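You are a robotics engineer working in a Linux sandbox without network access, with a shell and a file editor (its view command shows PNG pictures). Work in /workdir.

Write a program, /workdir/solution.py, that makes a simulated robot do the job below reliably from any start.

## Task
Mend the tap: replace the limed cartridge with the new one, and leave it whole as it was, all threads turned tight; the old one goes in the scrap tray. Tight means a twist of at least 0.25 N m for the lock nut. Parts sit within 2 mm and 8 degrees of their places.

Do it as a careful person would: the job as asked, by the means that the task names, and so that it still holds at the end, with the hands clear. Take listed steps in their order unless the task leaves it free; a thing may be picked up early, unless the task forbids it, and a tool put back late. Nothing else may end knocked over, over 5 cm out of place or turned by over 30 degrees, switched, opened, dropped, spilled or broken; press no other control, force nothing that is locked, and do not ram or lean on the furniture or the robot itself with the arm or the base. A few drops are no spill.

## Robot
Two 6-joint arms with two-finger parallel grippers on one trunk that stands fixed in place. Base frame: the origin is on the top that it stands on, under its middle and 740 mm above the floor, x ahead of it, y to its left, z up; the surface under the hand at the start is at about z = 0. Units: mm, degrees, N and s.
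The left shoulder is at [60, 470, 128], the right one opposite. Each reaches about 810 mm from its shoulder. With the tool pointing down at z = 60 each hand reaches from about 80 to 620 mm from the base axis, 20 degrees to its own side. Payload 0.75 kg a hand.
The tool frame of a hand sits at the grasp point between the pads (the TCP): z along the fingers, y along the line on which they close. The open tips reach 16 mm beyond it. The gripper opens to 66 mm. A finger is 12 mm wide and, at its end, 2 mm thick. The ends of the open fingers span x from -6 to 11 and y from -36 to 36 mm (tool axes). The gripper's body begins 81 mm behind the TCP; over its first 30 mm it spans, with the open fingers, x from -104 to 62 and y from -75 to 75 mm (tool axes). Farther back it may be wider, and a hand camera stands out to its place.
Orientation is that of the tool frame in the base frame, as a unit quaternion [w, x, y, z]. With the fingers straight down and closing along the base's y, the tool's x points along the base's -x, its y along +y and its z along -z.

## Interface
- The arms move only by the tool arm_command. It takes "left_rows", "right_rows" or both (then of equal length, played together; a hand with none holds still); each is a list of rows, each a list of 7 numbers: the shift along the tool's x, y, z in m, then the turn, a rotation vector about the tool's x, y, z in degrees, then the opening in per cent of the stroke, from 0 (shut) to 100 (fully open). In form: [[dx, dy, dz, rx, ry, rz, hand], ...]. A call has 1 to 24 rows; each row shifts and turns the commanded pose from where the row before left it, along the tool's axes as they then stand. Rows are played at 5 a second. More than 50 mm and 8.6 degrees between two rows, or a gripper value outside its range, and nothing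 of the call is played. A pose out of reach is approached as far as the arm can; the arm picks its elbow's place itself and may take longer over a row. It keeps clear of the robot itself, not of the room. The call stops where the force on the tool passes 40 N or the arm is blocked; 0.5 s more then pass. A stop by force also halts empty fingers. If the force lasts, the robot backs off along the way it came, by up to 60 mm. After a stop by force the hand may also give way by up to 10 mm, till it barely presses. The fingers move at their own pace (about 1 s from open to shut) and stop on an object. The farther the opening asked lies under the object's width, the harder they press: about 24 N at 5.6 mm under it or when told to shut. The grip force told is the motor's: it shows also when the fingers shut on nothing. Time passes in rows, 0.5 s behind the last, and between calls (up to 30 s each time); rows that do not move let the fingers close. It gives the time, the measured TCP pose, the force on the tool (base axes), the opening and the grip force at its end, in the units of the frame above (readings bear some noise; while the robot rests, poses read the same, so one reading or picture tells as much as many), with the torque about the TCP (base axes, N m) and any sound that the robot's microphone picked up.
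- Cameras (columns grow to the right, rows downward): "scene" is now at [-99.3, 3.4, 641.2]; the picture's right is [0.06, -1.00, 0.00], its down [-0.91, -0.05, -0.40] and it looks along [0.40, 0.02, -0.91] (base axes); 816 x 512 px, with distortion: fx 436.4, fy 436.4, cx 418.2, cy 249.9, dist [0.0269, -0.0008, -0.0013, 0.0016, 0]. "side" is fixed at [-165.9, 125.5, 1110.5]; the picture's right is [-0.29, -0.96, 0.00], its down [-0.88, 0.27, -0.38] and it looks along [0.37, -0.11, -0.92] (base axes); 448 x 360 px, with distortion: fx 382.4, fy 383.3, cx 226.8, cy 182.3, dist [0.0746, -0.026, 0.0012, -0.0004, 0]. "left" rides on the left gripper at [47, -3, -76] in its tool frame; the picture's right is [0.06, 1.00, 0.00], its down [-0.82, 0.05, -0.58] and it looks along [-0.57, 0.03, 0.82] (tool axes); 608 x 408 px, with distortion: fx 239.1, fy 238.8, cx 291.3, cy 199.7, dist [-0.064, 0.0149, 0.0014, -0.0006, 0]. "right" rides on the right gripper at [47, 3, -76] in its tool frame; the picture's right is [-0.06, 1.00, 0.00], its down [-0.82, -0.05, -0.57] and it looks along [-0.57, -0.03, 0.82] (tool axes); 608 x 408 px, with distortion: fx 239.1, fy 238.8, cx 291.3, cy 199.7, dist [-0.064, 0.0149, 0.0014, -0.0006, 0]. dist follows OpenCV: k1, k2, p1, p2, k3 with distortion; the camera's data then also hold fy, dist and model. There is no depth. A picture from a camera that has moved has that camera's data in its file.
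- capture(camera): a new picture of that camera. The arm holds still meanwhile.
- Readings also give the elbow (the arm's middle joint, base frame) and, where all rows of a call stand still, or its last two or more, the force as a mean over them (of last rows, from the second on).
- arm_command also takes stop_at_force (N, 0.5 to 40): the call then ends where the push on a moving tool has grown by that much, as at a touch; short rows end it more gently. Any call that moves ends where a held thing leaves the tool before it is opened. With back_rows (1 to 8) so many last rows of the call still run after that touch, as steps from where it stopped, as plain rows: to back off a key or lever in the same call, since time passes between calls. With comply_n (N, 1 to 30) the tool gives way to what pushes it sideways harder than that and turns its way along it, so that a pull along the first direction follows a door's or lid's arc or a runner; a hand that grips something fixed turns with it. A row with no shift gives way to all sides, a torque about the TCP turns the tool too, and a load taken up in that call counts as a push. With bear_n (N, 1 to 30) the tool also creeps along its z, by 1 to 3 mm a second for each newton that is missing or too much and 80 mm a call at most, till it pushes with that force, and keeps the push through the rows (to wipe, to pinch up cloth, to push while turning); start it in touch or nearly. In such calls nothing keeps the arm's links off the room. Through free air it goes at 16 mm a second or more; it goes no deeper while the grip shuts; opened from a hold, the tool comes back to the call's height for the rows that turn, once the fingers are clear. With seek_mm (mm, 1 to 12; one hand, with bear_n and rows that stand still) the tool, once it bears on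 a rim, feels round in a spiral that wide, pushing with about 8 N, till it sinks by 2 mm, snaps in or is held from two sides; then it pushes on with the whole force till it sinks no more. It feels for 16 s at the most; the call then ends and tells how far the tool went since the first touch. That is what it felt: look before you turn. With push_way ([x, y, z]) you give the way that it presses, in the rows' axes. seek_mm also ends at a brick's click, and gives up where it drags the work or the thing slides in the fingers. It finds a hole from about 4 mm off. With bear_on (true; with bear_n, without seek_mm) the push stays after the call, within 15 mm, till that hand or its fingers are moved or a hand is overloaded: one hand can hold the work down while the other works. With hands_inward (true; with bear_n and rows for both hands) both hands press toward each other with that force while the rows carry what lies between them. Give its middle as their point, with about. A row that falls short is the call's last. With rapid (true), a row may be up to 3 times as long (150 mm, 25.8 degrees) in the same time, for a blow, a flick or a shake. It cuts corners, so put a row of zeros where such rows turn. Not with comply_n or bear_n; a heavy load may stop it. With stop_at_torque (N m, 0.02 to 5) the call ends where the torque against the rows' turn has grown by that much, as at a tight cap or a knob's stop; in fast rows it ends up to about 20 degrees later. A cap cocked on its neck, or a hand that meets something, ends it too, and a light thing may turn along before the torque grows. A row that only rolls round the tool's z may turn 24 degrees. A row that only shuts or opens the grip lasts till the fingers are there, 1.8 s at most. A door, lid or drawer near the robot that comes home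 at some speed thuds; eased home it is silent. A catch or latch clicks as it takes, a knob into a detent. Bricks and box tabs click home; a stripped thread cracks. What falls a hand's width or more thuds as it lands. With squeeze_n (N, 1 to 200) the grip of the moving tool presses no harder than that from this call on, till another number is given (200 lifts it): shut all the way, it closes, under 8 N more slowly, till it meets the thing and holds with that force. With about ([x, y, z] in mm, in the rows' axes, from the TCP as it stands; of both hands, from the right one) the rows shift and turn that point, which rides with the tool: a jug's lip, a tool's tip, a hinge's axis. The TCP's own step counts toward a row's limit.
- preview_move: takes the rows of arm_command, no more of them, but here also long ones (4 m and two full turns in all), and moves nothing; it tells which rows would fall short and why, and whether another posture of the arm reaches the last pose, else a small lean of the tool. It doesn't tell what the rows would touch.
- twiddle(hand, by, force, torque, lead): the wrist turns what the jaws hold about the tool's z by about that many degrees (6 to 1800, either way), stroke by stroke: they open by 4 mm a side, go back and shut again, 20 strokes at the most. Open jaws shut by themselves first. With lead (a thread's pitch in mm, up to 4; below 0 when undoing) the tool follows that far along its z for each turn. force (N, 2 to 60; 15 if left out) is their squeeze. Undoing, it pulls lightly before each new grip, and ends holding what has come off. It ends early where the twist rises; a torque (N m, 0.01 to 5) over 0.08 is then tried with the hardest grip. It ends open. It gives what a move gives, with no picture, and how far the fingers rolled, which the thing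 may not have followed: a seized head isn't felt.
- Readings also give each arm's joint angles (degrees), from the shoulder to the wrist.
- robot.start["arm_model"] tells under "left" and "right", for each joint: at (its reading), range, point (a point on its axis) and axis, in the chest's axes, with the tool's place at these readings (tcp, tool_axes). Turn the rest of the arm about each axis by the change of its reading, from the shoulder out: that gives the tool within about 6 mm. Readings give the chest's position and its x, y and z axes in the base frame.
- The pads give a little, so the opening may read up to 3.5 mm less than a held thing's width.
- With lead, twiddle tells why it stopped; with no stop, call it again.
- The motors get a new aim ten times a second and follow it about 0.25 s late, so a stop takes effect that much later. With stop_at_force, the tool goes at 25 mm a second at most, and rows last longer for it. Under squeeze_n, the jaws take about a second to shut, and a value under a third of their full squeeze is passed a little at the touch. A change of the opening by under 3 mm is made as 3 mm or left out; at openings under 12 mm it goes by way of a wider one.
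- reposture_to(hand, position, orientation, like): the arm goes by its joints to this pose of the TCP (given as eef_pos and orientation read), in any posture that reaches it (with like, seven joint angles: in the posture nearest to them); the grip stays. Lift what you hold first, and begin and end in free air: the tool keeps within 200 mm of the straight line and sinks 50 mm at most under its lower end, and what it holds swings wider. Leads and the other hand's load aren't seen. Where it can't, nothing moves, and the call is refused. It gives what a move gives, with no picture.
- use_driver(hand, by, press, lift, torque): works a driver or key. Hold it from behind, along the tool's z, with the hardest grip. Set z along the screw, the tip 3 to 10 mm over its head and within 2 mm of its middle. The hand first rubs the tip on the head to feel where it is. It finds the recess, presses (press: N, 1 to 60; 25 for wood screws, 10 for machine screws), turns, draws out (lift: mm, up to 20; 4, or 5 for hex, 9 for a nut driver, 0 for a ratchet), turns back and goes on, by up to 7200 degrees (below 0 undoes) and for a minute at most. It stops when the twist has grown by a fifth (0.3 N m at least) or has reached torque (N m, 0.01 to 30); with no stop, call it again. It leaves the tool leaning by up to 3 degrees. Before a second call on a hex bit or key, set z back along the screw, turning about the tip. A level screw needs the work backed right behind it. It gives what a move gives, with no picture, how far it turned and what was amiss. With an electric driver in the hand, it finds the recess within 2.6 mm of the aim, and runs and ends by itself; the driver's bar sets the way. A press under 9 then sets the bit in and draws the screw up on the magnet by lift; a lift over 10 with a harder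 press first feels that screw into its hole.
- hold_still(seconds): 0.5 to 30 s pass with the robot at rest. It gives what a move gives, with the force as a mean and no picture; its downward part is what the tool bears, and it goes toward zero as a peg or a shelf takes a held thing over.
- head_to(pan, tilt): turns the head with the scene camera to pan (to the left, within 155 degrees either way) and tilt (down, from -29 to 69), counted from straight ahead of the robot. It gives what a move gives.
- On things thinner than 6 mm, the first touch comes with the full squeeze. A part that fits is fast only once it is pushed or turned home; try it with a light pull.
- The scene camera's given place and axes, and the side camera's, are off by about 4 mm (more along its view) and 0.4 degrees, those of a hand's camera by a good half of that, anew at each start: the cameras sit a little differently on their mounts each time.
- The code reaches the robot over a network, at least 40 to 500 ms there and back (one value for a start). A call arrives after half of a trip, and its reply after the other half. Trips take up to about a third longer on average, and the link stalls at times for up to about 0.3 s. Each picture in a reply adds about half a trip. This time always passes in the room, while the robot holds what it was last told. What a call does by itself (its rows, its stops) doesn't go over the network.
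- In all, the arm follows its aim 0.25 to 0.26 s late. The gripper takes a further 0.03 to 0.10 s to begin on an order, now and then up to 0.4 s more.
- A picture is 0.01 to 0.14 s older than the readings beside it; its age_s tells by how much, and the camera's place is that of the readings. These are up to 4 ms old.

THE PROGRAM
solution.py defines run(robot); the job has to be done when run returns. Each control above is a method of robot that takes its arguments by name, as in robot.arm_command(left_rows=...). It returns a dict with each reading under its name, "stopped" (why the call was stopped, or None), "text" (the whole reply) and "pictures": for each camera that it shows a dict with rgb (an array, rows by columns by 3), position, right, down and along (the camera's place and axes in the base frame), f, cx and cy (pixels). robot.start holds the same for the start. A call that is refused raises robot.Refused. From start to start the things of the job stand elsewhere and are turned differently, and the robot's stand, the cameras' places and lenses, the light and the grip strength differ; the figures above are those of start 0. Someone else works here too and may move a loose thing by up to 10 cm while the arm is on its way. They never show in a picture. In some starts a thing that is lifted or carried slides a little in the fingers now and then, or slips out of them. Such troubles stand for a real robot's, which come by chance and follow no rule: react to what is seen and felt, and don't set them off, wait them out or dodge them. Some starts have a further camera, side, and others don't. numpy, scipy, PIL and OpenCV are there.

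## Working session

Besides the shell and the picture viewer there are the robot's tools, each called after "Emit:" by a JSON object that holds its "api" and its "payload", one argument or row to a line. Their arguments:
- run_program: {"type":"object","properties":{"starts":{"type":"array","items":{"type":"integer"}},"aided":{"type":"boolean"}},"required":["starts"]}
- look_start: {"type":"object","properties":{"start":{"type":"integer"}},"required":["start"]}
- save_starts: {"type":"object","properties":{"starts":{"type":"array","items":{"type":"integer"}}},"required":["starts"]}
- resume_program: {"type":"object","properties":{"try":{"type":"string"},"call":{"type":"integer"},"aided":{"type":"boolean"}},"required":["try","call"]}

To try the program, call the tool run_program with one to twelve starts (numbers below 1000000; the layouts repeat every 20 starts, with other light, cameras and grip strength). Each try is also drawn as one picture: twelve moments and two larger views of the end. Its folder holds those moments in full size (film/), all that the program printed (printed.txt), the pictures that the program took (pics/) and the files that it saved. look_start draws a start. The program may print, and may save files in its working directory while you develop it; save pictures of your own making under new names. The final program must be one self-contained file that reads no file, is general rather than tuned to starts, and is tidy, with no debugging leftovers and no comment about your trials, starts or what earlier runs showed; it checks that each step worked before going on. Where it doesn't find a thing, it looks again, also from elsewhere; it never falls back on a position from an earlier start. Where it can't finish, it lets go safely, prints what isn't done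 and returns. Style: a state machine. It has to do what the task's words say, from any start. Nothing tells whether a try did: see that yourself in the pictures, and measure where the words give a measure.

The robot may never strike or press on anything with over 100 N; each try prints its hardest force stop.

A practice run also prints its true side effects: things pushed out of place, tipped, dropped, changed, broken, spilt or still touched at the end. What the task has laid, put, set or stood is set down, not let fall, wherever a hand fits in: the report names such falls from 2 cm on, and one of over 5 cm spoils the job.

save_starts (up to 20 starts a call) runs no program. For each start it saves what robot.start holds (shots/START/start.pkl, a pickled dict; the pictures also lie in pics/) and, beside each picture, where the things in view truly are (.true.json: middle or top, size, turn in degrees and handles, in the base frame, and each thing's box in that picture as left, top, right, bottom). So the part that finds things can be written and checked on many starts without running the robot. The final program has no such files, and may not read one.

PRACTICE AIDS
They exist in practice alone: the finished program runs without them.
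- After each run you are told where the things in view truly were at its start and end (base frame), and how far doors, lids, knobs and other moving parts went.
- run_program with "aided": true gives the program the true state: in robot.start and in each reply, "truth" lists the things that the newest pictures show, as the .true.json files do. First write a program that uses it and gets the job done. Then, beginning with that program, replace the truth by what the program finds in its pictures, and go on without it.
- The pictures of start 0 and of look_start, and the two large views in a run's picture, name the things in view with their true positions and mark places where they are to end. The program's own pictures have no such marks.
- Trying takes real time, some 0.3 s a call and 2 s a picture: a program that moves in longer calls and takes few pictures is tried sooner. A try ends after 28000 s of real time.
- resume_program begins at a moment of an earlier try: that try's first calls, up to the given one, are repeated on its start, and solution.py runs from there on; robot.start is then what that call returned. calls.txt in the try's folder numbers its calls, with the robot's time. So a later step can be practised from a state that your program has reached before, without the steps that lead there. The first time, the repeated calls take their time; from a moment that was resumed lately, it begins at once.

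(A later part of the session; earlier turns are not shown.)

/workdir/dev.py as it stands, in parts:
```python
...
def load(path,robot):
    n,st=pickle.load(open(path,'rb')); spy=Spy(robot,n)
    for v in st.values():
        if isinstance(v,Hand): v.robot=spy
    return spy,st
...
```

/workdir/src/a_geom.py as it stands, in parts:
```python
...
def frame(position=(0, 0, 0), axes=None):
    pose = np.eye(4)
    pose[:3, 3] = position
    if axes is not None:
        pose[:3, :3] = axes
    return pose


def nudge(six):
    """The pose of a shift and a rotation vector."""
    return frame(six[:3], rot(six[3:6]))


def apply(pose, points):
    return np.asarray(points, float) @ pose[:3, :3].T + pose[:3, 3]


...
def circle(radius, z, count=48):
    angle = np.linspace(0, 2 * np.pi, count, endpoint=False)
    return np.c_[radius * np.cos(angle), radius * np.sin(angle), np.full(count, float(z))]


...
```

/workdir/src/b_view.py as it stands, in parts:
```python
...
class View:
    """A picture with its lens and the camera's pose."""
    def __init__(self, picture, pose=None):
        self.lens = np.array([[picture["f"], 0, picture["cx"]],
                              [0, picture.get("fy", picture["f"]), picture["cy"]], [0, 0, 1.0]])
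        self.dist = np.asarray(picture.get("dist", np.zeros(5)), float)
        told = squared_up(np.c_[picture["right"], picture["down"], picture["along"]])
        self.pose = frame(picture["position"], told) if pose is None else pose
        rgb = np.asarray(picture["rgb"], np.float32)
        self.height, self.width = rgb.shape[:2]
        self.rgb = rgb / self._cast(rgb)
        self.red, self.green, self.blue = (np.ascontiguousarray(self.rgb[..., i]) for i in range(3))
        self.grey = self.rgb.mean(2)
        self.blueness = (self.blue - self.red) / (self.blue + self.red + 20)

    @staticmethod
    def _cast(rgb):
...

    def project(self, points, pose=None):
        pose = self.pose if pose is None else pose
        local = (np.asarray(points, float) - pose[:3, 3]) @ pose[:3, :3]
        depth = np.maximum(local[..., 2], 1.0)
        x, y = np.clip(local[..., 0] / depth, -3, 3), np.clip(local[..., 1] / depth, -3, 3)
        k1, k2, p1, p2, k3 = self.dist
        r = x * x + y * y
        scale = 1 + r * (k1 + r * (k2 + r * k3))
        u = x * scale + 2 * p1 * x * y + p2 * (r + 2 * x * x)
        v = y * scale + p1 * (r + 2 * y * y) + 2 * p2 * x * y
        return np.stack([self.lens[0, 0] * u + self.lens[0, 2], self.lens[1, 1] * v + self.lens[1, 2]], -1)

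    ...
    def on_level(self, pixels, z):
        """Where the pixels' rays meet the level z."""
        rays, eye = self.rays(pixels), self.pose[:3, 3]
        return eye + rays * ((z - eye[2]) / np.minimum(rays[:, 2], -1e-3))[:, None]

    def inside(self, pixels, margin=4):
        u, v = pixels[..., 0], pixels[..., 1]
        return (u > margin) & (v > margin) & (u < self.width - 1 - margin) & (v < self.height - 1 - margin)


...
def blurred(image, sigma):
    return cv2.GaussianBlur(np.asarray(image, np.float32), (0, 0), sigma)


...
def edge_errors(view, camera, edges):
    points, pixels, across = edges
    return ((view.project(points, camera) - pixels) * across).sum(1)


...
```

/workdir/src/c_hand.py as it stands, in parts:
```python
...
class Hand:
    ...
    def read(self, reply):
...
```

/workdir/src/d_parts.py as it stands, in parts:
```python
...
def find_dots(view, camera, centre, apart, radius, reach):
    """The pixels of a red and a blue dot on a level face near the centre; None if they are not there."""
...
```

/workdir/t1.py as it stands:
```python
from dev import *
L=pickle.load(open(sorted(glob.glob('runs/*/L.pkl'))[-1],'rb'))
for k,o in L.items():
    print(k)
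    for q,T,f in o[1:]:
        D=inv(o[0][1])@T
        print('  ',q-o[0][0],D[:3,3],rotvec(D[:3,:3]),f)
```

Emit:
{"api": "run_program", "payload": {
  "starts": [12],
  "aided": true
}}

```text
start 12: the program ran to its end; ended at 127 s after 146 calls; force stops 0; side effects: none; picture: runs/015_start12/film.png
truly, at the start (base frame, mm): cartridge middle [82.0, 215.0, 40.0], turned 89.0 degrees; dome cover middle [238.0, 120.0, 95.0], turned -90.0 degrees; tap lever middle [204.0, 120.0, 132.0], turned -90.0 degrees; scrap tray top [168.0, -110.0, 4.0], turned -97.0 degrees; toilet roll middle [418.0, -500.0, 49.0], turned -11.0 degrees; leaflet middle [507.0, 131.0, 133.0], turned -102.0 degrees; airer arm middle [498.0, -220.0, 6.0], turned 6.0 degrees
truly, at the end (base frame, mm): cartridge middle [82.0, 215.0, 40.0], turned 89.0 degrees; dome cover middle [238.0, 120.0, 95.0], turned -90.0 degrees; tap lever middle [204.0, 120.0, 132.0], turned -90.0 degrees; scrap tray top [168.0, -110.0, 4.0], turned -97.0 degrees; leaflet middle [507.0, 131.0, 133.0], turned -102.0 degrees; toilet roll middle [418.0, -500.0, 49.0], turned -11.0 degrees; scrap tray middle [168.0, -110.0, 15.0], turned -97.0 degrees; airer arm middle [498.0, -220.0, 6.0], turned 6.0 degrees
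```

```bash
cd /workdir && python t1.py
```

```text
still
   [ 0.01  0.   -0.01  0.   -0.01  0.  ] [-0.01  0.07  0.01] [-0.01  0.    0.  ] [ 0.02  0.36 -0.38  0.07  0.06  0.24]
   [ 0.01  0.01 -0.01  0.   -0.01  0.  ] [-0.03  0.14  0.01] [-0.02  0.01  0.01] [ 0.02  0.55 -0.23  0.07  0.08  0.28]
   [ 0.02  0.03 -0.08  0.    0.01  0.01] [-0.    0.25 -0.11] [-0.03  0.02  0.01] [ 0.33  0.44 -0.3   0.05  0.08  0.28]
   [ 0.02  0.04 -0.09  0.01  0.    0.01] [-0.02  0.32 -0.1 ] [-0.04  0.03  0.01] [-0.02  0.38 -0.28  0.01  0.06  0.2 ]
z1
   [ 0.04  0.02 -0.05 -0.   -0.44  0.01] [ 0.83  1.49 -0.03] [-0.36  0.3   0.02] [ 0.39  0.28  0.26  0.06 -0.06  0.24]
   [ 0.02  0.08  0.07  0.05 -0.65  0.01] [1.09 1.96 1.12] [-0.41  0.27  0.02] [ 0.12  0.11  0.24 -0.01 -0.05  0.2 ]
   [ 0.04  0.07  0.79  0.07 -1.02  0.02] [0.78 1.86 4.63] [-0.17  0.05  0.03] [ 0.02  0.07  0.37 -0.   -0.08  0.2 ]
   [ 0.04  0.08  0.79  0.05 -1.01  0.02] [0.76 1.81 4.76] [-0.13  0.05  0.04] [-0.09 -0.2   0.15  0.04 -0.03  0.2 ]
   [ 0.04  0.13  1.57  0.06 -1.5   0.02] [0.8  1.8  9.12] [ 0.12 -0.16  0.03] [ 0.27 -0.41  0.21  0.06 -0.07  0.35]
   [ 0.03  0.1   1.77  0.05 -1.68  0.02] [0.93 1.85 9.85] [ 0.11 -0.16  0.03] [ 0.07 -0.24  0.28  0.02 -0.07  0.32]
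   [ 0.06  0.13  2.25  0.03 -2.11  0.03] [ 1.03  2.29 12.62] [ 0.19 -0.19  0.04] [ 0.25 -0.4   0.27  0.08 -0.01  0.27]
   [ 0.02  0.12  2.46  0.09 -2.31  0.02] [ 1.23  2.37 13.61] [ 0.16 -0.24  0.03] [ 0.24 -0.21  0.38  0.07 -0.05  0.39]
   [ 0.05  0.12  3.15  0.05 -2.71  0.03] [ 0.95  2.24 17.15] [ 0.41 -0.39  0.05] [ 0.05 -0.63  0.29  0.   -0.06  0.16]
   [ 0.03  0.12  3.55  0.08 -2.94  0.02] [ 0.89  2.05 19.18] [ 0.52 -0.52  0.04] [-0.14 -0.9   0.21  0.05 -0.06  0.19]
   [ 0.05  0.13  3.68  0.08 -3.1   0.03] [ 0.96  2.31 19.97] [ 0.5  -0.51  0.04] [ 0.01 -0.72  0.24  0.03 -0.05  0.15]
   [ 0.04  0.09  4.09  0.11 -3.42  0.03] [ 0.92  2.38 21.73] [ 0.52 -0.57  0.05] [ 0.01 -0.86  0.22  0.06 -0.07  0.19]
   [ 0.04  0.06  4.37  0.11 -3.71  0.03] [ 1.11  2.56 22.89] [ 0.49 -0.54  0.04] [ 0.12 -0.79  0.28  0.03 -0.04  0.08]
   [ 0.06  0.04  4.9   0.06 -4.1   0.03] [ 1.07  2.62 25.43] [ 0.61 -0.57  0.05] [-0.13 -1.13  0.11  0.07 -0.1   0.07]
   [ 0.07 -0.02  4.99  0.06 -4.13  0.04] [ 0.92  2.46 25.3 ] [ 0.61 -0.57  0.06] [-0.13 -1.18 -0.04  0.06 -0.02  0.03]
   [ 0.05 -0.02  5.1   0.12 -4.31  0.03] [ 1.1   2.76 25.92] [ 0.53 -0.57  0.05] [ 0.2  -1.1   0.13  0.03 -0.09  0.31]
   [ 0.07 -0.01  5.35  0.09 -4.54  0.04] [ 1.12  2.91 27.27] [ 0.56 -0.58  0.06] [-0.03 -0.74  0.29  0.03 -0.08  0.08]
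   [ 0.06 -0.05  5.45  0.12 -4.64  0.04] [ 1.16  2.98 27.47] [ 0.52 -0.57  0.06] [ 0.22 -1.04  0.09  0.   -0.06  0.2 ]
   [ 0.08 -0.18  6.16  0.07 -5.09  0.04] [ 0.84  2.65 29.94] [ 0.65 -0.61  0.07] [-0.08 -0.82  0.28  0.02 -0.06  0.28]
   [ 0.08 -0.18  6.15  0.09 -5.24  0.04] [ 1.16  3.08 29.86] [ 0.51 -0.53  0.07] [-0.23 -1.02  0.11  0.09 -0.1   0.15]
   [ 0.07 -0.21  6.5   0.09 -5.49  0.04] [ 1.14  2.98 31.45] [ 0.57 -0.58  0.06] [ 0.22 -1.45 -0.06  0.05 -0.07  0.11]
   [ 0.07 -0.33  7.07  0.09 -5.84  0.04] [ 0.87  2.63 33.23] [ 0.64 -0.63  0.06] [ 0.14 -1.2   0.22 -0.04 -0.03  0.08]
   [ 0.06 -0.34  7.08  0.12 -6.    0.04] [ 1.17  3.04 33.26] [ 0.5  -0.56  0.06] [ 0.08 -1.02  0.13  0.   -0.06  0.24]
   [ 0.08 -0.37  7.37  0.1  -6.19  0.04] [ 1.    2.95 34.51] [ 0.58 -0.59  0.07] [ 0.18 -1.28  0.07 -0.01 -0.03  0.4 ]
   [ 0.06 -0.35  7.67  0.09 -6.43  0.04] [ 1.11  2.9  36.23] [ 0.64 -0.63  0.06] [-0.14 -1.32  0.1   0.07 -0.02  0.35]
   [ 0.1  -0.45  8.18  0.08 -6.8   0.05] [ 0.76  2.88 37.89] [ 0.67 -0.64  0.08] [ 0.28 -1.37  0.15  0.02 -0.06  0.27]
   [ 0.11 -0.52  8.38  0.08 -6.92  0.06] [ 0.55  2.77 38.34] [ 0.68 -0.65  0.09] [ 0.15 -1.6  -0.07  0.03 -0.07  0.23]
   [ 0.13 -0.54  8.47  0.09 -7.04  0.06] [ 0.5   3.03 38.63] [ 0.64 -0.63  0.1 ] [-0.06 -1.17  0.07 -0.07 -0.1   0.36]
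   [ 0.12 -0.55  8.57  0.12 -7.23  0.06] [ 0.71  3.34 39.05] [ 0.54 -0.58  0.1 ] [-0.11 -0.37  0.55  0.01 -0.09  0.2 ]
   [ 0.12 -0.57  9.15  0.05 -7.63  0.12] [ 0.67  2.98 41.89] [ 0.7  -0.63  0.03] [ 0.14 -0.89  0.41  0.06 -0.09  0.15]
still2
   [ 0.   -0.04  0.04  0.    0.    0.  ] [-0.1  -0.1  -0.16] [-0.  0.  0.] [-0.04 -1.    0.27  0.02 -0.05  0.04]
   [ 0.   -0.05  0.03  0.    0.    0.  ] [-0.1  -0.11 -0.25] [-0.01  0.01  0.  ] [ 0.23 -0.97  0.24  0.03 -0.09  0.19]
   [-0.02 -0.06  0.04  0.06  0.01 -0.01] [-0.11 -0.16 -0.34] [-0.05 -0.04 -0.01] [ 0.14 -1.4   0.04  0.02 -0.05  0.2 ]
   [-0.02 -0.1   0.09  0.06 -0.01 -0.  ] [-0.24 -0.21 -0.39] [-0.05 -0.04 -0.  ] [-0.32 -0.85  0.26  0.06 -0.04  0.23]
z-2
   [ 0.02 -0.07  0.03 -0.06  0.02  0.  ] [-0.09 -0.22 -0.5 ] [0.02 0.06 0.  ] [ 0.12 -1.08  0.03  0.06  0.12  0.07]
   [ 0.01 -0.11  0.04 -0.04  0.56  0.  ] [-1.34 -1.7  -0.81] [ 0.4  -0.28  0.  ] [ 0.08 -1.16 -0.44 -0.07 -0.14  0.21]
   [ 0.04 -0.17 -0.17 -0.06  0.92  0.01] [-1.92 -2.15 -2.43] [ 0.49 -0.32  0.02] [-0.03 -1.08 -0.51 -0.01  0.09  0.24]
   [ 0.04 -0.17 -0.84 -0.04  1.35  0.01] [-1.74 -1.79 -5.95] [ 0.28 -0.18  0.02] [-0.09 -0.96 -0.58  0.01  0.12  0.12]
   [ 0.03 -0.22 -1.5  -0.05  1.72  0.01] [-1.37 -1.55 -9.8 ] [0.03 0.04 0.01] [ 0.05 -0.63 -0.49  0.02  0.08  0.12]
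   [ 0.02 -0.26 -2.05 -0.03  2.23  0.01] [ -1.62  -1.79 -12.97] [-0.04  0.07  0.01] [ 0.17 -0.23 -0.45 -0.04  0.04  0.08]
   [ 0.02 -0.29 -2.94 -0.01  2.87  0.01] [ -1.6   -1.7  -17.82] [-0.28  0.24  0.01] [-0.12  0.09 -0.36 -0.01  0.1   0.12]
   [ 0.04 -0.29 -3.77 -0.04  3.44  0.01] [ -1.62  -1.6  -22.11] [-0.45  0.42  0.02] [-0.    0.16 -0.41  0.02  0.08  0.2 ]
   [ 0.05 -0.3  -4.16 -0.04  3.85  0.01] [ -1.94  -1.93 -24.19] [-0.44  0.42  0.02] [-0.27  0.19 -0.38 -0.    0.1   0.2 ]
   [ 0.06 -0.3  -4.69 -0.04  4.34  0.02] [ -2.27  -2.2  -26.93] [-0.48  0.44  0.02] [ 0.07  0.52 -0.26 -0.03  0.08  0.04]
   [ 0.04 -0.32 -5.48 -0.03  4.84  0.01] [ -2.16  -2.18 -31.2 ] [-0.73  0.63  0.02] [ 0.43  0.73 -0.3  -0.05  0.    0.12]
   [ 0.05 -0.21 -6.28 -0.03  5.41  0.02] [ -2.21  -2.15 -34.25] [-0.81  0.71  0.02] [ 0.17  1.   -0.06 -0.01  0.06  0.  ]
   [ 0.03  0.09 -7.17 -0.03  6.13  0.  ] [ -2.08  -2.37 -36.12] [-0.71  0.63  0.01] [ 0.07  0.71 -0.29 -0.02  0.04  0.12]
   [ 0.04  0.09 -7.46 -0.03  6.36  0.01] [ -2.31  -2.36 -37.58] [-0.77  0.66  0.02] [-0.02  0.39 -0.37 -0.04  0.08  0.08]
   [ 0.03  0.13 -8.05 -0.04  6.82  0.01] [ -2.36  -2.68 -40.18] [-0.82  0.72  0.01] [ 0.42  0.61 -0.26  0.01  0.08  0.  ]
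x.4
   [-0.01 -0.   -0.01 -0.   -0.   -0.  ] [ 0.07 -0.02 -0.08] [-0.01  0.01 -0.  ] [ 0.08  0.74 -0.22 -0.01  0.05  0.08]
   [-0.    0.   -0.02 -0.   -0.01 -0.  ] [ 0.05  0.04 -0.07] [-0.02  0.02 -0.  ] [-0.12  0.8  -0.15  0.    0.06  0.08]
   [-0.    0.05 -0.1  -0.    0.03 -0.  ] [ 0.13  0.14 -0.05] [-0.01  0.01 -0.  ] [ 0.16  0.76 -0.16 -0.01  0.04  0.12]
   [ 0.    0.4  -0.69  0.    0.3   0.  ] [0.63 0.81 0.07] [ 0.01 -0.01  0.  ] [ 0.23  0.71 -0.21 -0.02  0.07 -0.2 ]
   [ 0.    0.47 -0.9   0.    0.42  0.  ] [ 0.74  0.92 -0.29] [-0.  0.  0.] [-0.57  0.64 -0.23 -0.01  0.07 -0.08]
   [ 0.    0.69 -1.23  0.    0.56  0.  ] [ 1.08  1.33 -0.02] [ 0.02 -0.01  0.  ] [-0.03  0.84 -0.17 -0.06 -0.   -0.12]
   [ 0.    0.86 -1.56 -0.03  0.76 -0.  ] [ 1.32  1.46 -0.15] [ 0.07 -0.02 -0.01] [-0.04  0.88 -0.12 -0.05  0.05 -0.04]
   [-0.01  0.89 -1.63 -0.03  0.79 -0.01] [ 1.44  1.51 -0.18] [ 0.06 -0.01 -0.01] [-0.1   0.38 -0.37  0.07  0.12 -0.28]
   [-0.02  0.89 -1.63 -0.01  0.76 -0.01] [ 1.55  1.54 -0.23] [ 0.02 -0.01 -0.02] [ 0.02  0.79 -0.14  0.    0.   -0.24]
   [-0.01  1.1  -1.91  0.    0.91 -0.  ] [1.67 1.93 0.31] [ 0.08 -0.07 -0.01] [-0.01  0.29 -0.41  0.01  0.03 -0.2 ]
   [-0.02  1.1  -1.91  0.    0.91 -0.01] [1.75 1.85 0.31] [ 0.08 -0.07 -0.01] [ 0.16  0.3  -0.36  0.02  0.07 -0.28]
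   [-0.05  1.36 -2.4   0.02  1.15 -0.08] [2.3  2.15 0.13] [ 0.07 -0.08  0.03] [ 0.21  0.38 -0.35  0.01  0.06 -0.28]
   [-0.05  1.38 -2.45  0.02  1.18 -0.08] [2.29 2.2  0.04] [ 0.07 -0.08  0.03] [-0.39  0.64 -0.22  0.06  0.06 -0.44]
   [-0.06  1.38 -2.45  0.02  1.17 -0.08] [2.36 2.18 0.04] [ 0.07 -0.08  0.03] [-0.44  0.84 -0.05  0.02  0.13 -0.24]
   [-0.08  1.59 -2.72  0.01  1.21 -0.09] [3.   2.57 0.62] [ 0.06 -0.06  0.01] [ 0.    0.66 -0.19 -0.03  0.03 -0.16]
   [-0.08  1.59 -2.72 -0.02  1.19 -0.09] [3.11 2.59 0.58] [ 0.06 -0.02  0.01] [-0.41  0.57 -0.26  0.09  0.05 -0.48]
   [-0.08  1.59 -2.73 -0.02  1.19 -0.1 ] [3.18 2.56 0.5 ] [ 0.05 -0.01  0.  ] [-0.02  0.42 -0.27 -0.02  0.08 -0.28]
   [-0.21  2.18 -3.92 -0.    1.78 -0.21] [ 4.83  2.86 -0.08] [ 0.03 -0.03 -0.01] [ 0.05  0.33 -0.35  0.08  0.11 -0.28]
   [-0.21  2.27 -4.04 -0.01  1.58 -0.27] [5.51 3.65 0.16] [-0.14  0.12  0.05] [-0.54  0.49  0.36 -0.   -0.1  -0.28]
   [-0.22  2.3  -4.   -0.    1.7  -0.27] [5.27 3.25 0.61] [ 0.   -0.    0.05] [-0.38  0.28 -0.39  0.05  0.07 -0.16]
   [-0.24  2.3  -4.    0.01  1.7  -0.28] [5.41 3.18 0.61] [-0.01 -0.01  0.04] [-0.02  0.66 -0.17  0.02  0.06 -0.32]
   [-0.25  2.31 -4.01  0.01  1.69 -0.28] [5.48 3.16 0.62] [-0.02 -0.01  0.03] [-0.04  0.7  -0.16  0.04  0.1  -0.28]
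   [-0.34  2.45 -4.44  0.01  1.98 -0.38] [ 6.16  2.72 -0.23] [-0.02 -0.01  0.04] [-0.04  0.34 -0.3   0.05  0.09 -0.32]
   [-0.35  2.45 -4.45  0.01  1.98 -0.38] [ 6.23  2.69 -0.31] [-0.03  0.    0.03] [-0.09  0.66 -0.2   0.01  0.07 -0.32]
   [-0.35  2.45 -4.46  0.01  1.97 -0.38] [ 6.31  2.68 -0.3 ] [-0.03  0.01  0.03] [-0.33  0.72 -0.1   0.01  0.09 -0.28]
   [-0.37  2.89 -5.12  0.01  2.31 -0.49] [6.9  3.2  0.29] [ 0.05 -0.06  0.13] [-0.09  0.77 -0.1   0.03  0.12 -0.44]
   [-0.44  2.9  -5.22  0.01  2.4  -0.52] [ 7.37  2.67 -0.11] [ 0.05 -0.07  0.08] [-0.15  0.29 -0.34  0.05  0.1  -0.4 ]
   [-0.46  3.26 -5.84  0.01  2.7  -0.53] [7.91 3.14 0.08] [ 0.08 -0.09  0.07] [-0.14  0.24 -0.38  0.08  0.03 -0.2 ]
   [-0.53  3.3  -6.03  0.01  2.75 -0.62] [ 8.62  2.89 -0.51] [ 0.   -0.03  0.08] [-0.55  0.85  0.1   0.01 -0.07 -0.32]
   [-0.54  3.3  -6.03  0.01  2.76 -0.62] [ 8.71  2.8  -0.51] [ 0.01 -0.03  0.08] [-0.16  0.32 -0.14  0.06 -0.01 -0.36]
rx.05
   [-0.01  0.   -0.   -0.   -0.01 -0.  ] [ 0.07 -0.02  0.01] [-0.    0.01 -0.  ] [-0.37  0.57  0.    0.06 -0.07 -0.16]
   [-0.01  0.01 -0.01 -0.   -0.01 -0.01] [ 0.15 -0.03  0.01] [-0.01  0.01 -0.01] [-0.14  0.33 -0.12  0.07 -0.14 -0.28]
   [-0.02  0.02 -0.01 -0.01 -0.02 -0.01] [ 0.23 -0.04  0.1 ] [-0.01  0.01 -0.01] [ 0.1   0.54  0.02  0.05 -0.04 -0.4 ]
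   [-0.03  0.04 -0.04 -0.01 -0.01  0.03] [ 0.36 -0.05  0.17] [-0.01  0.01 -0.07] [-0.03  0.58  0.05 -0.   -0.04 -0.4 ]
   [-0.05  0.06 -0.1  -0.01  0.03  0.02] [ 0.52 -0.22  0.04] [ 0.    0.01 -0.08] [-0.16  0.52  0.01 -0.02 -0.06 -0.24]
   [-0.06  0.57 -1.1  -0.01  0.52 -0.09] [ 1.19  0.53 -0.28] [-0.    0.02  0.02] [-0.48  0.59 -0.17  0.03  0.07 -0.12]
   [-0.06  0.67 -1.28 -0.02  0.37 -0.09] [ 1.83  1.26 -0.26] [-0.17  0.16  0.02] [ 0.03  0.49  0.33  0.04 -0.06 -0.24]
   [-0.07  0.65 -1.22  0.01  0.31 -0.09] [ 1.88  1.32 -0.17] [-0.2   0.16  0.02] [-0.04  0.17  0.22  0.05 -0.06 -0.2 ]
   [-0.07  1.16 -2.01 -0.    1.34 -0.09] [1.03 0.25 0.59] [ 0.38 -0.32  0.02] [-0.23  0.61 -0.11  0.    0.01 -0.32]
   [-0.07  1.19 -2.07 -0.01  1.36 -0.09] [1.15 0.28 0.55] [ 0.37 -0.31  0.01] [-0.17  0.51  0.07  0.04 -0.   -0.36]
   [-0.08  1.2  -2.07 -0.01  1.35 -0.09] [1.23 0.27 0.64] [ 0.37 -0.31  0.01] [-0.05  0.52  0.09  0.06 -0.02 -0.2 ]
   [-0.09  1.2  -2.07 -0.01  1.36 -0.1 ] [1.31 0.19 0.64] [ 0.38 -0.31  0.  ] [-0.17  0.43  0.05 -0.02  0.01 -0.28]
   [-0.1   1.2  -2.07 -0.01  1.36 -0.06] [1.35 0.16 0.64] [ 0.38 -0.31 -0.05] [ 0.24  0.71  0.2   0.02 -0.04 -0.24]
   [-0.12  1.26 -2.2  -0.2   1.64 -0.09] [ 1.58 -0.9   0.48] [ 0.65 -0.3  -0.1 ] [-0.17  0.31 -0.25 -0.04  0.11 -0.12]
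   [-0.13  1.45 -2.61 -0.29  1.94 -0.06] [ 1.81 -1.13  0.19] [ 0.77 -0.29 -0.16] [-0.32  0.93  0.04 -0.05  0.12 -0.19]
   [-0.13  1.45 -2.61 -0.29  1.94 -0.06] [ 1.88 -1.14  0.2 ] [ 0.77 -0.29 -0.17] [ 0.18  0.65 -0.1  -0.01  0.02 -0.24]
   [-0.13  1.49 -2.67 -0.29  1.96 -0.06] [ 1.93 -1.08  0.25] [ 0.77 -0.29 -0.17] [-0.38  0.77  0.02 -0.02  0.03 -0.2 ]
   [-0.13  1.49 -2.68 -0.29  1.95 -0.06] [ 1.99 -1.04  0.26] [ 0.76 -0.28 -0.17] [-0.14  0.43 -0.17 -0.05 -0.06 -0.23]
   [-0.14  1.5  -2.69 -0.29  1.94 -0.06] [ 2.06 -1.05  0.26] [ 0.75 -0.27 -0.17] [ 0.09  0.45 -0.12 -0.04 -0.01 -0.15]
   [-0.14  1.5  -2.69 -0.29  1.94 -0.06] [ 2.06 -1.05  0.26] [ 0.75 -0.27 -0.17] [-0.08  0.76  0.07 -0.02 -0.02 -0.16]
   [-0.15  1.52 -2.69 -0.3   1.92 -0.07] [ 2.2  -1.01  0.45] [ 0.75 -0.27 -0.18] [ 0.12  0.26 -0.2   0.03 -0.08 -0.32]
   [-0.15  1.55 -2.76 -0.3   1.95 -0.07] [ 2.25 -0.96  0.41] [ 0.74 -0.26 -0.18] [-0.43  0.15 -0.25 -0.   -0.02 -0.16]
   [-0.15  1.58 -2.8  -0.3   1.94 -0.07] [ 2.33 -0.87  0.49] [ 0.74 -0.26 -0.18] [-0.26  0.53 -0.08 -0.07 -0.04 -0.19]
   [-0.14  2.01 -3.76 -0.61  2.56 -0.1 ] [ 3.19 -1.27 -0.3 ] [ 0.99 -0.09 -0.24] [ 0.21  0.43  0.19 -0.02 -0.08 -0.08]
   [-0.14  1.98 -3.68 -0.61  2.47 -0.1 ] [ 3.27 -1.2  -0.23] [ 0.96 -0.06 -0.24] [ 0.23  0.86  0.31 -0.04  0.05  0.  ]
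   [-0.14  1.99 -3.68 -0.61  2.46 -0.1 ] [ 3.35 -1.21 -0.14] [ 0.96 -0.06 -0.24] [-0.04  0.52  0.15 -0.02  0.06  0.04]
   [-0.14  2.   -3.68 -0.61  2.45 -0.1 ] [ 3.34 -1.13 -0.05] [ 0.96 -0.06 -0.24] [-0.17  0.6   0.2  -0.04  0.06 -0.12]
   [-0.14  2.   -3.68 -0.61  2.45 -0.1 ] [ 3.34 -1.13 -0.05] [ 0.96 -0.06 -0.24] [ 0.19  0.54  0.17 -0.04  0.03 -0.08]
   [-0.14  2.01 -3.67 -0.61  2.45 -0.1 ] [ 3.35 -1.12  0.04] [ 0.97 -0.06 -0.24] [-0.33  0.29  0.02 -0.03  0.04  0.  ]
   [-0.14  2.03 -3.7  -0.61  2.46 -0.1 ] [ 3.37 -1.09  0.11] [ 0.97 -0.07 -0.24] [-0.07  0.9   0.32 -0.05 -0.01  0.  ]
ry.05
   [ 0.01  0.11 -0.12 -0.02  0.26  0.04] [-0.33 -0.4   0.42] [ 0.2  -0.15 -0.05] [-0.06  0.74 -0.05 -0.05  0.04 -0.27]
   [ 0.01  0.15 -0.19 -0.02  0.28  0.05] [-0.3  -0.29  0.38] [ 0.19 -0.14 -0.04] [-0.19  0.61 -0.09 -0.03  0.09 -0.24]
   [ 0.01  0.14 -0.19 -0.02  0.29  0.04] [-0.29 -0.35  0.38] [ 0.2  -0.14 -0.05] [-0.21  0.5  -0.04 -0.02  0.08  0.08]
   [-0.    0.15 -0.19 -0.02  0.28  0.04] [-0.22 -0.37  0.38] [ 0.19 -0.14 -0.05] [-0.27  0.84  0.12 -0.03  0.08  0.  ]
   [ 0.    0.14 -0.2  -0.02  0.28  0.04] [-0.24 -0.31  0.31] [ 0.18 -0.13 -0.05] [-0.05  0.69  0.08 -0.04  0.07 -0.16]
   [ 0.    0.25  0.04 -0.56 -0.2   0.02] [ 2.01 -0.39  2.49] [ 0.42  0.35 -0.2 ] [-0.3  -0.32  0.05  0.11 -0.03 -0.17]
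   [ 0.    0.23  0.43 -0.5  -0.4  -0.01] [ 1.81 -0.3   4.21] [ 0.51  0.19 -0.14] [-0.   -0.73 -0.09  0.13 -0.08 -0.33]
   [ 0.    0.23  0.43 -0.5  -0.4  -0.01] [ 1.81 -0.3   4.21] [ 0.51  0.19 -0.14] [-0.18 -0.16  0.18 -0.01 -0.07 -0.27]
   [ 0.01  0.23  0.43 -0.49 -0.39 -0.01] [ 1.73 -0.28  4.2 ] [ 0.51  0.19 -0.13] [-0.21 -0.2   0.16  0.07 -0.06 -0.32]
   [ 0.01  0.23  0.44 -0.49 -0.39 -0.07] [ 1.77 -0.29  4.29] [ 0.52  0.18 -0.07] [ 0.45 -0.36  0.11  0.07 -0.06 -0.24]
   [ 0.02  0.23  1.51 -0.72 -0.94 -0.02] [ 2.11 -0.71  9.61] [ 1.06  0.02 -0.15] [-0.11 -0.8  -0.27  0.02  0.04 -0.32]
   [ 0.02  0.25  1.43 -0.69 -0.81 -0.02] [ 1.86 -0.86  9.39] [ 1.09 -0.05 -0.15] [ 0.08 -0.5  -0.21 -0.03 -0.03 -0.43]
   [ 0.04  0.24  1.43 -0.75 -0.81 -0.08] [ 1.89 -0.91  9.22] [ 1.12  0.   -0.09] [-0.19 -0.8  -0.37 -0.05 -0.04 -0.15]
   [ 0.05  0.21  1.4  -0.75 -0.81 -0.08] [ 1.83 -0.82  8.89] [ 1.08  0.03 -0.08] [-0.2  -0.78 -0.34  0.01 -0.02 -0.28]
   [ 0.05  0.21  1.39 -0.74 -0.82 -0.07] [ 1.81 -0.76  8.81] [ 1.06  0.04 -0.08] [ 0.24 -0.27 -0.06 -0.01 -0.06 -0.35]
   [ 0.08  0.19  1.38 -0.79 -0.83 -0.07] [ 1.77 -0.69  8.6 ] [ 1.06  0.11 -0.07] [-0.48 -0.5  -0.17  0.01 -0.01 -0.36]
   [ 0.09  0.16  1.41 -0.79 -0.84 -0.06] [ 1.65 -0.65  8.44] [ 1.05  0.11 -0.07] [ 0.04 -0.52 -0.19 -0.11  0.01 -0.07]
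   [ 0.09  0.16  1.4  -0.79 -0.84 -0.06] [ 1.64 -0.66  8.36] [ 1.04  0.12 -0.07] [ 0.31 -0.12  0.02  0.   -0.01 -0.36]
   [ 0.09  0.14  1.41 -0.79 -0.82 -0.06] [ 1.58 -0.72  8.26] [ 1.05  0.11 -0.07] [-0.23 -0.31 -0.11  0.   -0.05 -0.19]
   [ 0.08  0.21  1.52 -0.99 -1.29 -0.09] [ 3.14 -0.07  9.44] [ 0.95  0.45 -0.11] [ 0.23 -1.09 -0.05 -0.07 -0.06 -0.19]
   [ 0.08  0.18  1.55 -0.99 -1.3  -0.09] [ 3.11 -0.12  9.28] [ 0.94  0.46 -0.11] [ 0.53 -0.76  0.07  0.01 -0.1  -0.15]
   [ 0.09  0.14  1.62 -0.99 -1.32 -0.09] [ 2.99 -0.15  9.31] [ 0.95  0.45 -0.1 ] [-0.14 -1.36 -0.23 -0.05 -0.08 -0.23]
   [ 0.09  0.13  1.62 -0.99 -1.31 -0.08] [ 2.91 -0.15  9.22] [ 0.95  0.45 -0.1 ] [-0.04 -1.17 -0.12 -0.09 -0.06 -0.18]
   [ 0.12  0.06  1.73 -0.98 -1.2  -0.07] [ 2.24 -0.48  9.12] [ 1.05  0.34 -0.08] [ 0.37 -0.71 -0.41 -0.09  0.11 -0.2 ]
   [ 0.12  0.04  1.73 -0.95 -1.21 -0.07] [ 2.18 -0.42  8.9 ] [ 1.01  0.35 -0.08] [ 0.46 -0.38 -0.25 -0.    0.03 -0.24]
   [ 0.19  0.14  1.91 -1.21 -1.72 -0.07] [ 3.37  0.6  10.73] [ 1.01  0.69 -0.08] [ 0.21 -1.29 -0.12 -0.06 -0.06 -0.15]
   [ 0.22 -0.07  2.39 -1.27 -1.94 -0.06] [ 3.02  0.31 11.22] [ 1.08  0.7  -0.07] [-0.09 -1.39 -0.2  -0.07 -0.11 -0.14]
   [ 0.22 -0.08  2.42 -1.27 -1.99 -0.06] [ 3.08  0.38 11.24] [ 1.06  0.72 -0.06] [ 0.3  -1.66 -0.3  -0.04 -0.09 -0.19]
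   [ 0.22 -0.11  2.45 -1.26 -1.99 -0.06] [ 2.97  0.35 11.08] [ 1.05  0.72 -0.06] [ 0.23 -1.5  -0.24 -0.02 -0.03 -0.16]
   [ 0.22 -0.16  2.51 -1.27 -2.01 -0.06] [ 2.94  0.23 11.03] [ 1.05  0.72 -0.06] [-0.19 -1.08 -0.05 -0.08 -0.07 -0.18]
```

```bash
cd /workdir && cat > t2.py <<'EOF'
from dev import *
def V(p):
    d=pickle.load(open(p,'rb')); v=View(d['pic'],d['pose']); v.tool=d['tool']; v.q=d['q']; v.truth={t['name']:t for t in d['truth'] or []}; return v
def draw(v,sets,c,half=80,sc=5,gam=.55):
    x0,y0=int(c[0]-half),int(c[1]-half)
    im=cv2.warpAffine(v.rgb,np.array([[sc,0,-sc*x0],[0,sc,-sc*y0]],float),(2*half*sc,2*half*sc),flags=cv2.INTER_CUBIC)
    im=np.ascontiguousarray((255*(np.clip(im,0,255)/255)**gam).astype(np.uint8)[:,:,::-1])
    for i,px in enumerate(sets):
        for p in px: cv2.circle(im,tuple(np.round((p-[x0,y0])*sc).astype(int)),1,[(0,255,0),(0,0,255),(255,255,0),(255,0,255),(0,255,255)][i%5],-1)
    return im
def grid(ims,cols):
    while len(ims)%cols: ims.append(ims[0]*0)
    return np.vstack([np.hstack(ims[i:i+cols]) for i in range(0,len(ims),cols)])
if __name__=='__main__':
    ims=[]
    for f,cs in [('007_start12/snap_a5',[(27,76),(27,102),(13,114.5),(11.5,115.5)]),('007_start12/snap_a4',[(27,76),(27,102),(13,114.5),(11.5,115.5)]),
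        ('008_start12/snap_a4',[(24,78),(24,108),(13,108),(11.5,115.5)]),('008_start12/snap_a2',[(24,78),(24,108),(13,108),(11.5,115.5)]),
        ('010_start12/snap_a8',[(17.5,95),(17.5,104),(12.5,104),(11.5,115.5),(20.5,88)]),('010_start12/snap_a3',[(17.5,95),(17.5,104),(12.5,104),(11.5,115.5),(20.5,88)])]:
        v=V(f'runs/{f}.pkl'); p=find_dots(v,v.pose,np.array([238,121.5,115.5]),16,2.2,8); c=v.on_level(p,115.5).mean(0); c[2]=0
        ims.append(draw(v,[v.project(circle(r,z)+c) for r,z in cs],v.project(c+[0,0,102]),half=80,sc=4) if f[-1] in '458' and f!='007_start12/snap_a4' else draw(v,[v.project(circle(r,z)+c) for r,z in cs],v.project(c+[0,0,102]),half=40,sc=8))
    cv2.imwrite('v/m.png',grid(ims,3))
EOF
python t2.py
```

```text
(no output)
```

View /workdir/v/m.png

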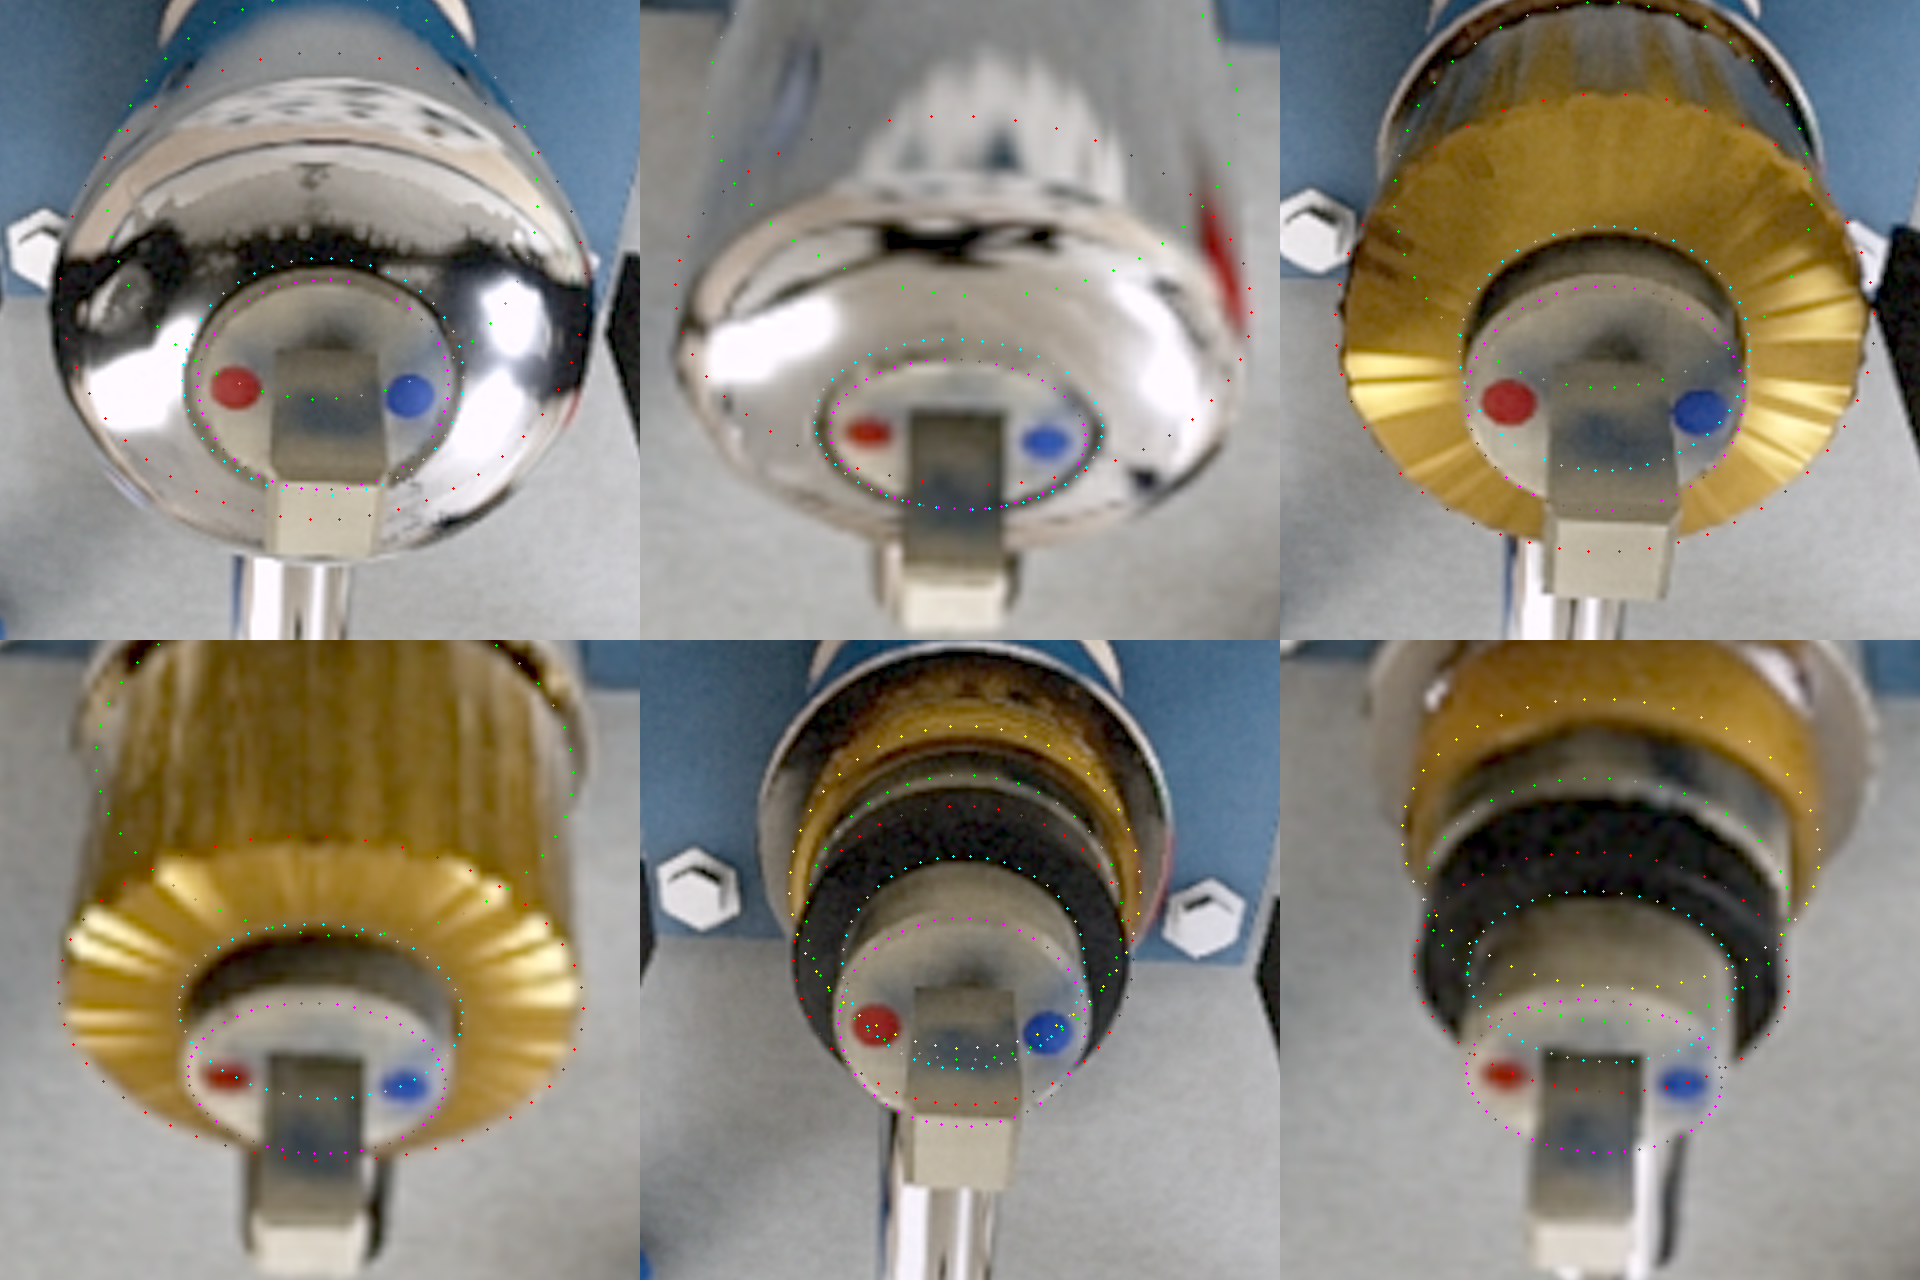

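```bash
cd /workdir && cat >> src/d_parts.py <<'EOF'


def outline(shape, eye, count=48):
    """Points on the outlines of a turned part as seen from the eye, and their tangents (part's frame).

    A shape lists walls as (side, profile): side 1 is an outer wall, -1 a bore; a profile lists (radius, height).
    """
    radial = circle(1.0, 0.0, count)
    points = []
    for side, profile in shape:
        r, z = np.array(profile, float).T
        slope = (r - (radial @ eye)[:, None]) / (eye[2] - z)
        k = (side * slope).argmax(1)
        points.append(radial * r[k, None] + UP * z[k, None])
    return np.vstack(points), np.tile(np.cross(radial, UP), (len(shape), 1))


def across_outline(view, camera, points, tangents):
    """The pixels of outline points and the directions across the outline."""
    pixels = view.project(points, camera)
    along = view.project(points + tangents, camera) - pixels
    return pixels, np.stack([along[..., 1], -along[..., 0]], -1) / (norm(along, axis=-1)[..., None] + 1e-9)


def contrast(view, pixels, across, sigma):
    """How sharply the colour changes across the outline at these pixels."""
    du, dv = view.slopes(sigma)
    flat = pixels.reshape(-1, pixels.shape[-2], 2).astype(np.float32)
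    du, dv = (cv2.remap(part, flat, None, cv2.INTER_LINEAR).reshape(*pixels.shape[:-1], 3) for part in (du, dv))
    return norm(du * across[..., :1] + dv * across[..., 1:], axis=-1) * view.inside(pixels, 2)


def fit_outline(view, camera, shape, pose, leeway, shown=None):
    """Draw a part's pose to its edges in the picture; leeway is how far each of its six values may be off.

    Returns the pose and the share of the outline that lies on edges.
    """
    change = np.zeros(6)
    for reach in (4.0, 2.5, 1.5):
        local = inv(pose @ nudge(change)) @ camera
        points, tangents = outline(shape, local[:3, 3])
        start, across = across_outline(view, local, points, tangents)
        steps = np.arange(-reach - 0.25, reach + 0.3, 0.25)
        sharp = contrast(view, start[:, None] + steps[None, :, None] * across[:, None], across[:, None], 0.8)
        sharp = gaussian_filter1d(sharp, 1.5, axis=1)
        peaks = (sharp[:, 1:-1] > sharp[:, :-2]) & (sharp[:, 1:-1] >= sharp[:, 2:]) & (sharp[:, 1:-1] > 0.12)
        k = (peaks * np.sqrt(sharp[:, 1:-1]) * (1.5 - (steps[1:-1] / reach) ** 2)).argmax(1) + 1
        seen = np.ones(len(points), bool) if shown is None else shown(apply(pose @ nudge(change), points))
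        good = peaks.any(1) & seen
        edges = points[good], (start + steps[k, None] * across)[good], across[good]
        change = least_squares(
            lambda x: np.r_[edge_errors(view, inv(pose @ nudge(x)) @ camera, edges), 0.5 * x / leeway],
            change, loss="cauchy", f_scale=0.5).x
    pose = pose @ nudge(change)
    fit_outline.edges = edges
    return pose, np.sum(np.abs(edge_errors(view, inv(pose) @ camera, edges)) < 0.7) / max(1, seen.sum())
EOF
python - <<'EOF'
import re
p='/workdir/src/b_view.py'; s=open(p).read()
s=s.replace('''        self.blueness = (self.blue - self.red) / (self.blue + self.red + 20)
''','''        self.blueness = (self.blue - self.red) / (self.blue + self.red + 20)
        self._slopes = {}
''')
s=s.replace('''    def project(self, points, pose=None):''','''    def slopes(self, sigma):
        """The colours' gradients along columns and rows, on a scale where shadows weigh like light."""
        if sigma not in self._slopes:
            soft = blurred(np.sqrt(self.rgb + 4), sigma)
            self._slopes[sigma] = cv2.Sobel(soft, -1, 1, 0, scale=1 / 8), cv2.Sobel(soft, -1, 0, 1, scale=1 / 8)
        return self._slopes[sigma]

    def project(self, points, pose=None):''')
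open(p,'w').write(s)
EOF
cat > t3.py <<'EOF'
from t2 import *
SH={'ring':lambda p:[(1,[(17.5,0),(17.5,p[0])]),(-1,[(p[1],0),(p[1],p[0])])],
    'nut':lambda p:[(1,[(p[0],30)]),(-1,[(p[1],30)])],
    'dome':lambda p:[(1,[(27,0),(27,p[0]),(26,p[0]+p[2]),(23.5,p[0]+p[3])]),(-1,[(p[1],38)])]}
P0={'ring':[9,12.4],'nut':[23.6,12.4],'dome':[30,12.6,2,4]}
down=np.diag([1.,-1,-1])
S={'ring':[('013_start12/snap_r5',-1.5,17),('013_start12/snap_r6',-1.5,17),('013_start12/snap_r7',-1.5,17),('013_start12/snap_r8',-1.5,17),('010_start12/snap_b0',0,14),('010_start12/snap_b1',0,14),('013_start12/snap_r2',0,37),('013_start12/snap_r1',0,66)],
   'nut':[('010_start12/snap_a0',-1.5,22),('010_start12/snap_a1',-1.5,22),('008_start12/snap_a4',0,23),('008_start12/snap_a5',0,23),('010_start12/snap_a2',0,77)],
   'dome':[('007_start12/snap_a5',0,32),('007_start12/snap_a6',0,32),('007_start12/snap_a7',0,32),('008_start12/snap_a0',0,32),('008_start12/snap_a1',0,88)]}
def search(v,C,shape,T,rx,ry,rz,sig=1.2,st=.7):
    loc=inv(T)@C; pts,tg=outline(shape,loc[:3,3])
    g=np.stack(np.meshgrid(*[np.arange(-r,r+.01,st) for r in (rx,ry,rz)]),-1).reshape(-1,1,3)
    px,ac=across_outline(v,loc,pts+g,tg); c=contrast(v,px,ac,sig); s=(c/(c+.4)).mean(1)
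    return T@frame(g[s.argmax(),0]),s.max()
if __name__=='__main__':
  ims=[]
  for k in S:
    obs=[]
    for f,x,z in S[k]:
        v=V(f'runs/{f}.pkl'); C=inv(v.tool)@v.pose; T=frame([x,0,z],down); sh=SH[k](P0[k])
        T,s=search(v,C,sh,T,4.2,4.2,4.2)
        T,sh2=fit_outline(v,C,sh,T,np.array([3,3,3,1,3,.1])); e=fit_outline.edges
        print(k,f,round(s,2),T[:3,3],np.degrees(T[:2,2]),round(sh2,2))
        obs.append((v,C,T,e))
        loc=inv(T)@C
        ims.append(draw(v,[v.project(outline(sh,loc[:3,3])[0],loc),e[1]],v.project([0,0,{'ring':4,'nut':25,'dome':30}[k]],loc),half=80,sc=2))
    n=len(P0[k])
    def f(x):
        r=[]
        for i,(v,C,T,e) in enumerate(obs):
            loc=inv(T@nudge(np.r_[x[n+5*i:n+5*i+5],0]))@C
            p0=outline(SH[k](P0[k]),(inv(T)@C)[:3,3])[0]; idx=[norm(p0-p,axis=1).argmin() for p in e[0]]
            r+= [edge_errors(v,loc,(outline(SH[k](x[:n]),loc[:3,3])[0][idx],e[1],e[2])),x[n+5*i+3:n+5*i+5]/.5]
        return np.concatenate(r)
    s=least_squares(f,np.r_[P0[k],np.zeros(5*len(obs))],loss='cauchy',f_scale=.5); print(s.x[:n],np.median(abs(s.fun)))
  cv2.imwrite('v/m.png',grid(ims,6))
EOF
python t3.py
```

```text
ring 013_start12/snap_r5 0.82 [-3.41 -0.55 18.35] [3.42 0.9 ] 0.83
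ring 013_start12/snap_r6 0.83 [-3.38 -0.57 18.31] [3.41 0.75] 0.77
ring 013_start12/snap_r7 0.81 [-3.42 -0.52 18.34] [3.  0.2] 0.72
ring 013_start12/snap_r8 0.72 [-3.47 -0.56 18.44] [ 3.04 -0.01] 0.73
ring 010_start12/snap_b0 0.8 [-1.56 -0.46 15.28] [ 2.78 -0.3 ] 0.76
ring 010_start12/snap_b1 0.46 [-0.77 -0.41 13.6 ] [-0.46 -0.36] 0.62
ring 013_start12/snap_r2 0.59 [-2.   -1.28 37.93] [-0.6   1.03] 0.7
ring 013_start12/snap_r1 0.65 [-0.96  0.7  66.43] [1.08 0.32] 0.77
[ 8.26 12.52] 0.16461677922795703
nut 010_start12/snap_a0 0.61 [ 2.97  0.25 20.88] [-0.28 -0.9 ] 0.56
nut 010_start12/snap_a1 0.67 [ 4.09 -1.1  19.87] [-1.32  0.99] 0.57
nut 008_start12/snap_a4 0.69 [ 1.83  2.04 22.35] [-0.03  0.54] 0.62
nut 008_start12/snap_a5 0.66 [ 3.76 -0.62 20.79] [-0.6   0.83] 0.62
nut 010_start12/snap_a2 0.78 [ 2.16 -3.75 77.66] [0.41 0.06] 0.72
[336.18 177.71] 0.34256994545818203
dome 007_start12/snap_a5 0.67 [-2.81  1.33 36.73] [0.41 0.11] 0.54
dome 007_start12/snap_a6 0.62 [-2.59  1.18 35.26] [ 0.54 -0.23] 0.53
dome 007_start12/snap_a7 0.62 [ 0.53  0.02 29.76] [ 0.55 -0.37] 0.58
dome 008_start12/snap_a0 0.66 [ 0.01 -0.67 29.37] [1.75 0.52] 0.78
dome 008_start12/snap_a1 0.76 [-0.25  0.83 90.63] [-0.22 -0.64] 0.5
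[29.32 12.59  2.76  5.34] 0.28891074380668397
```

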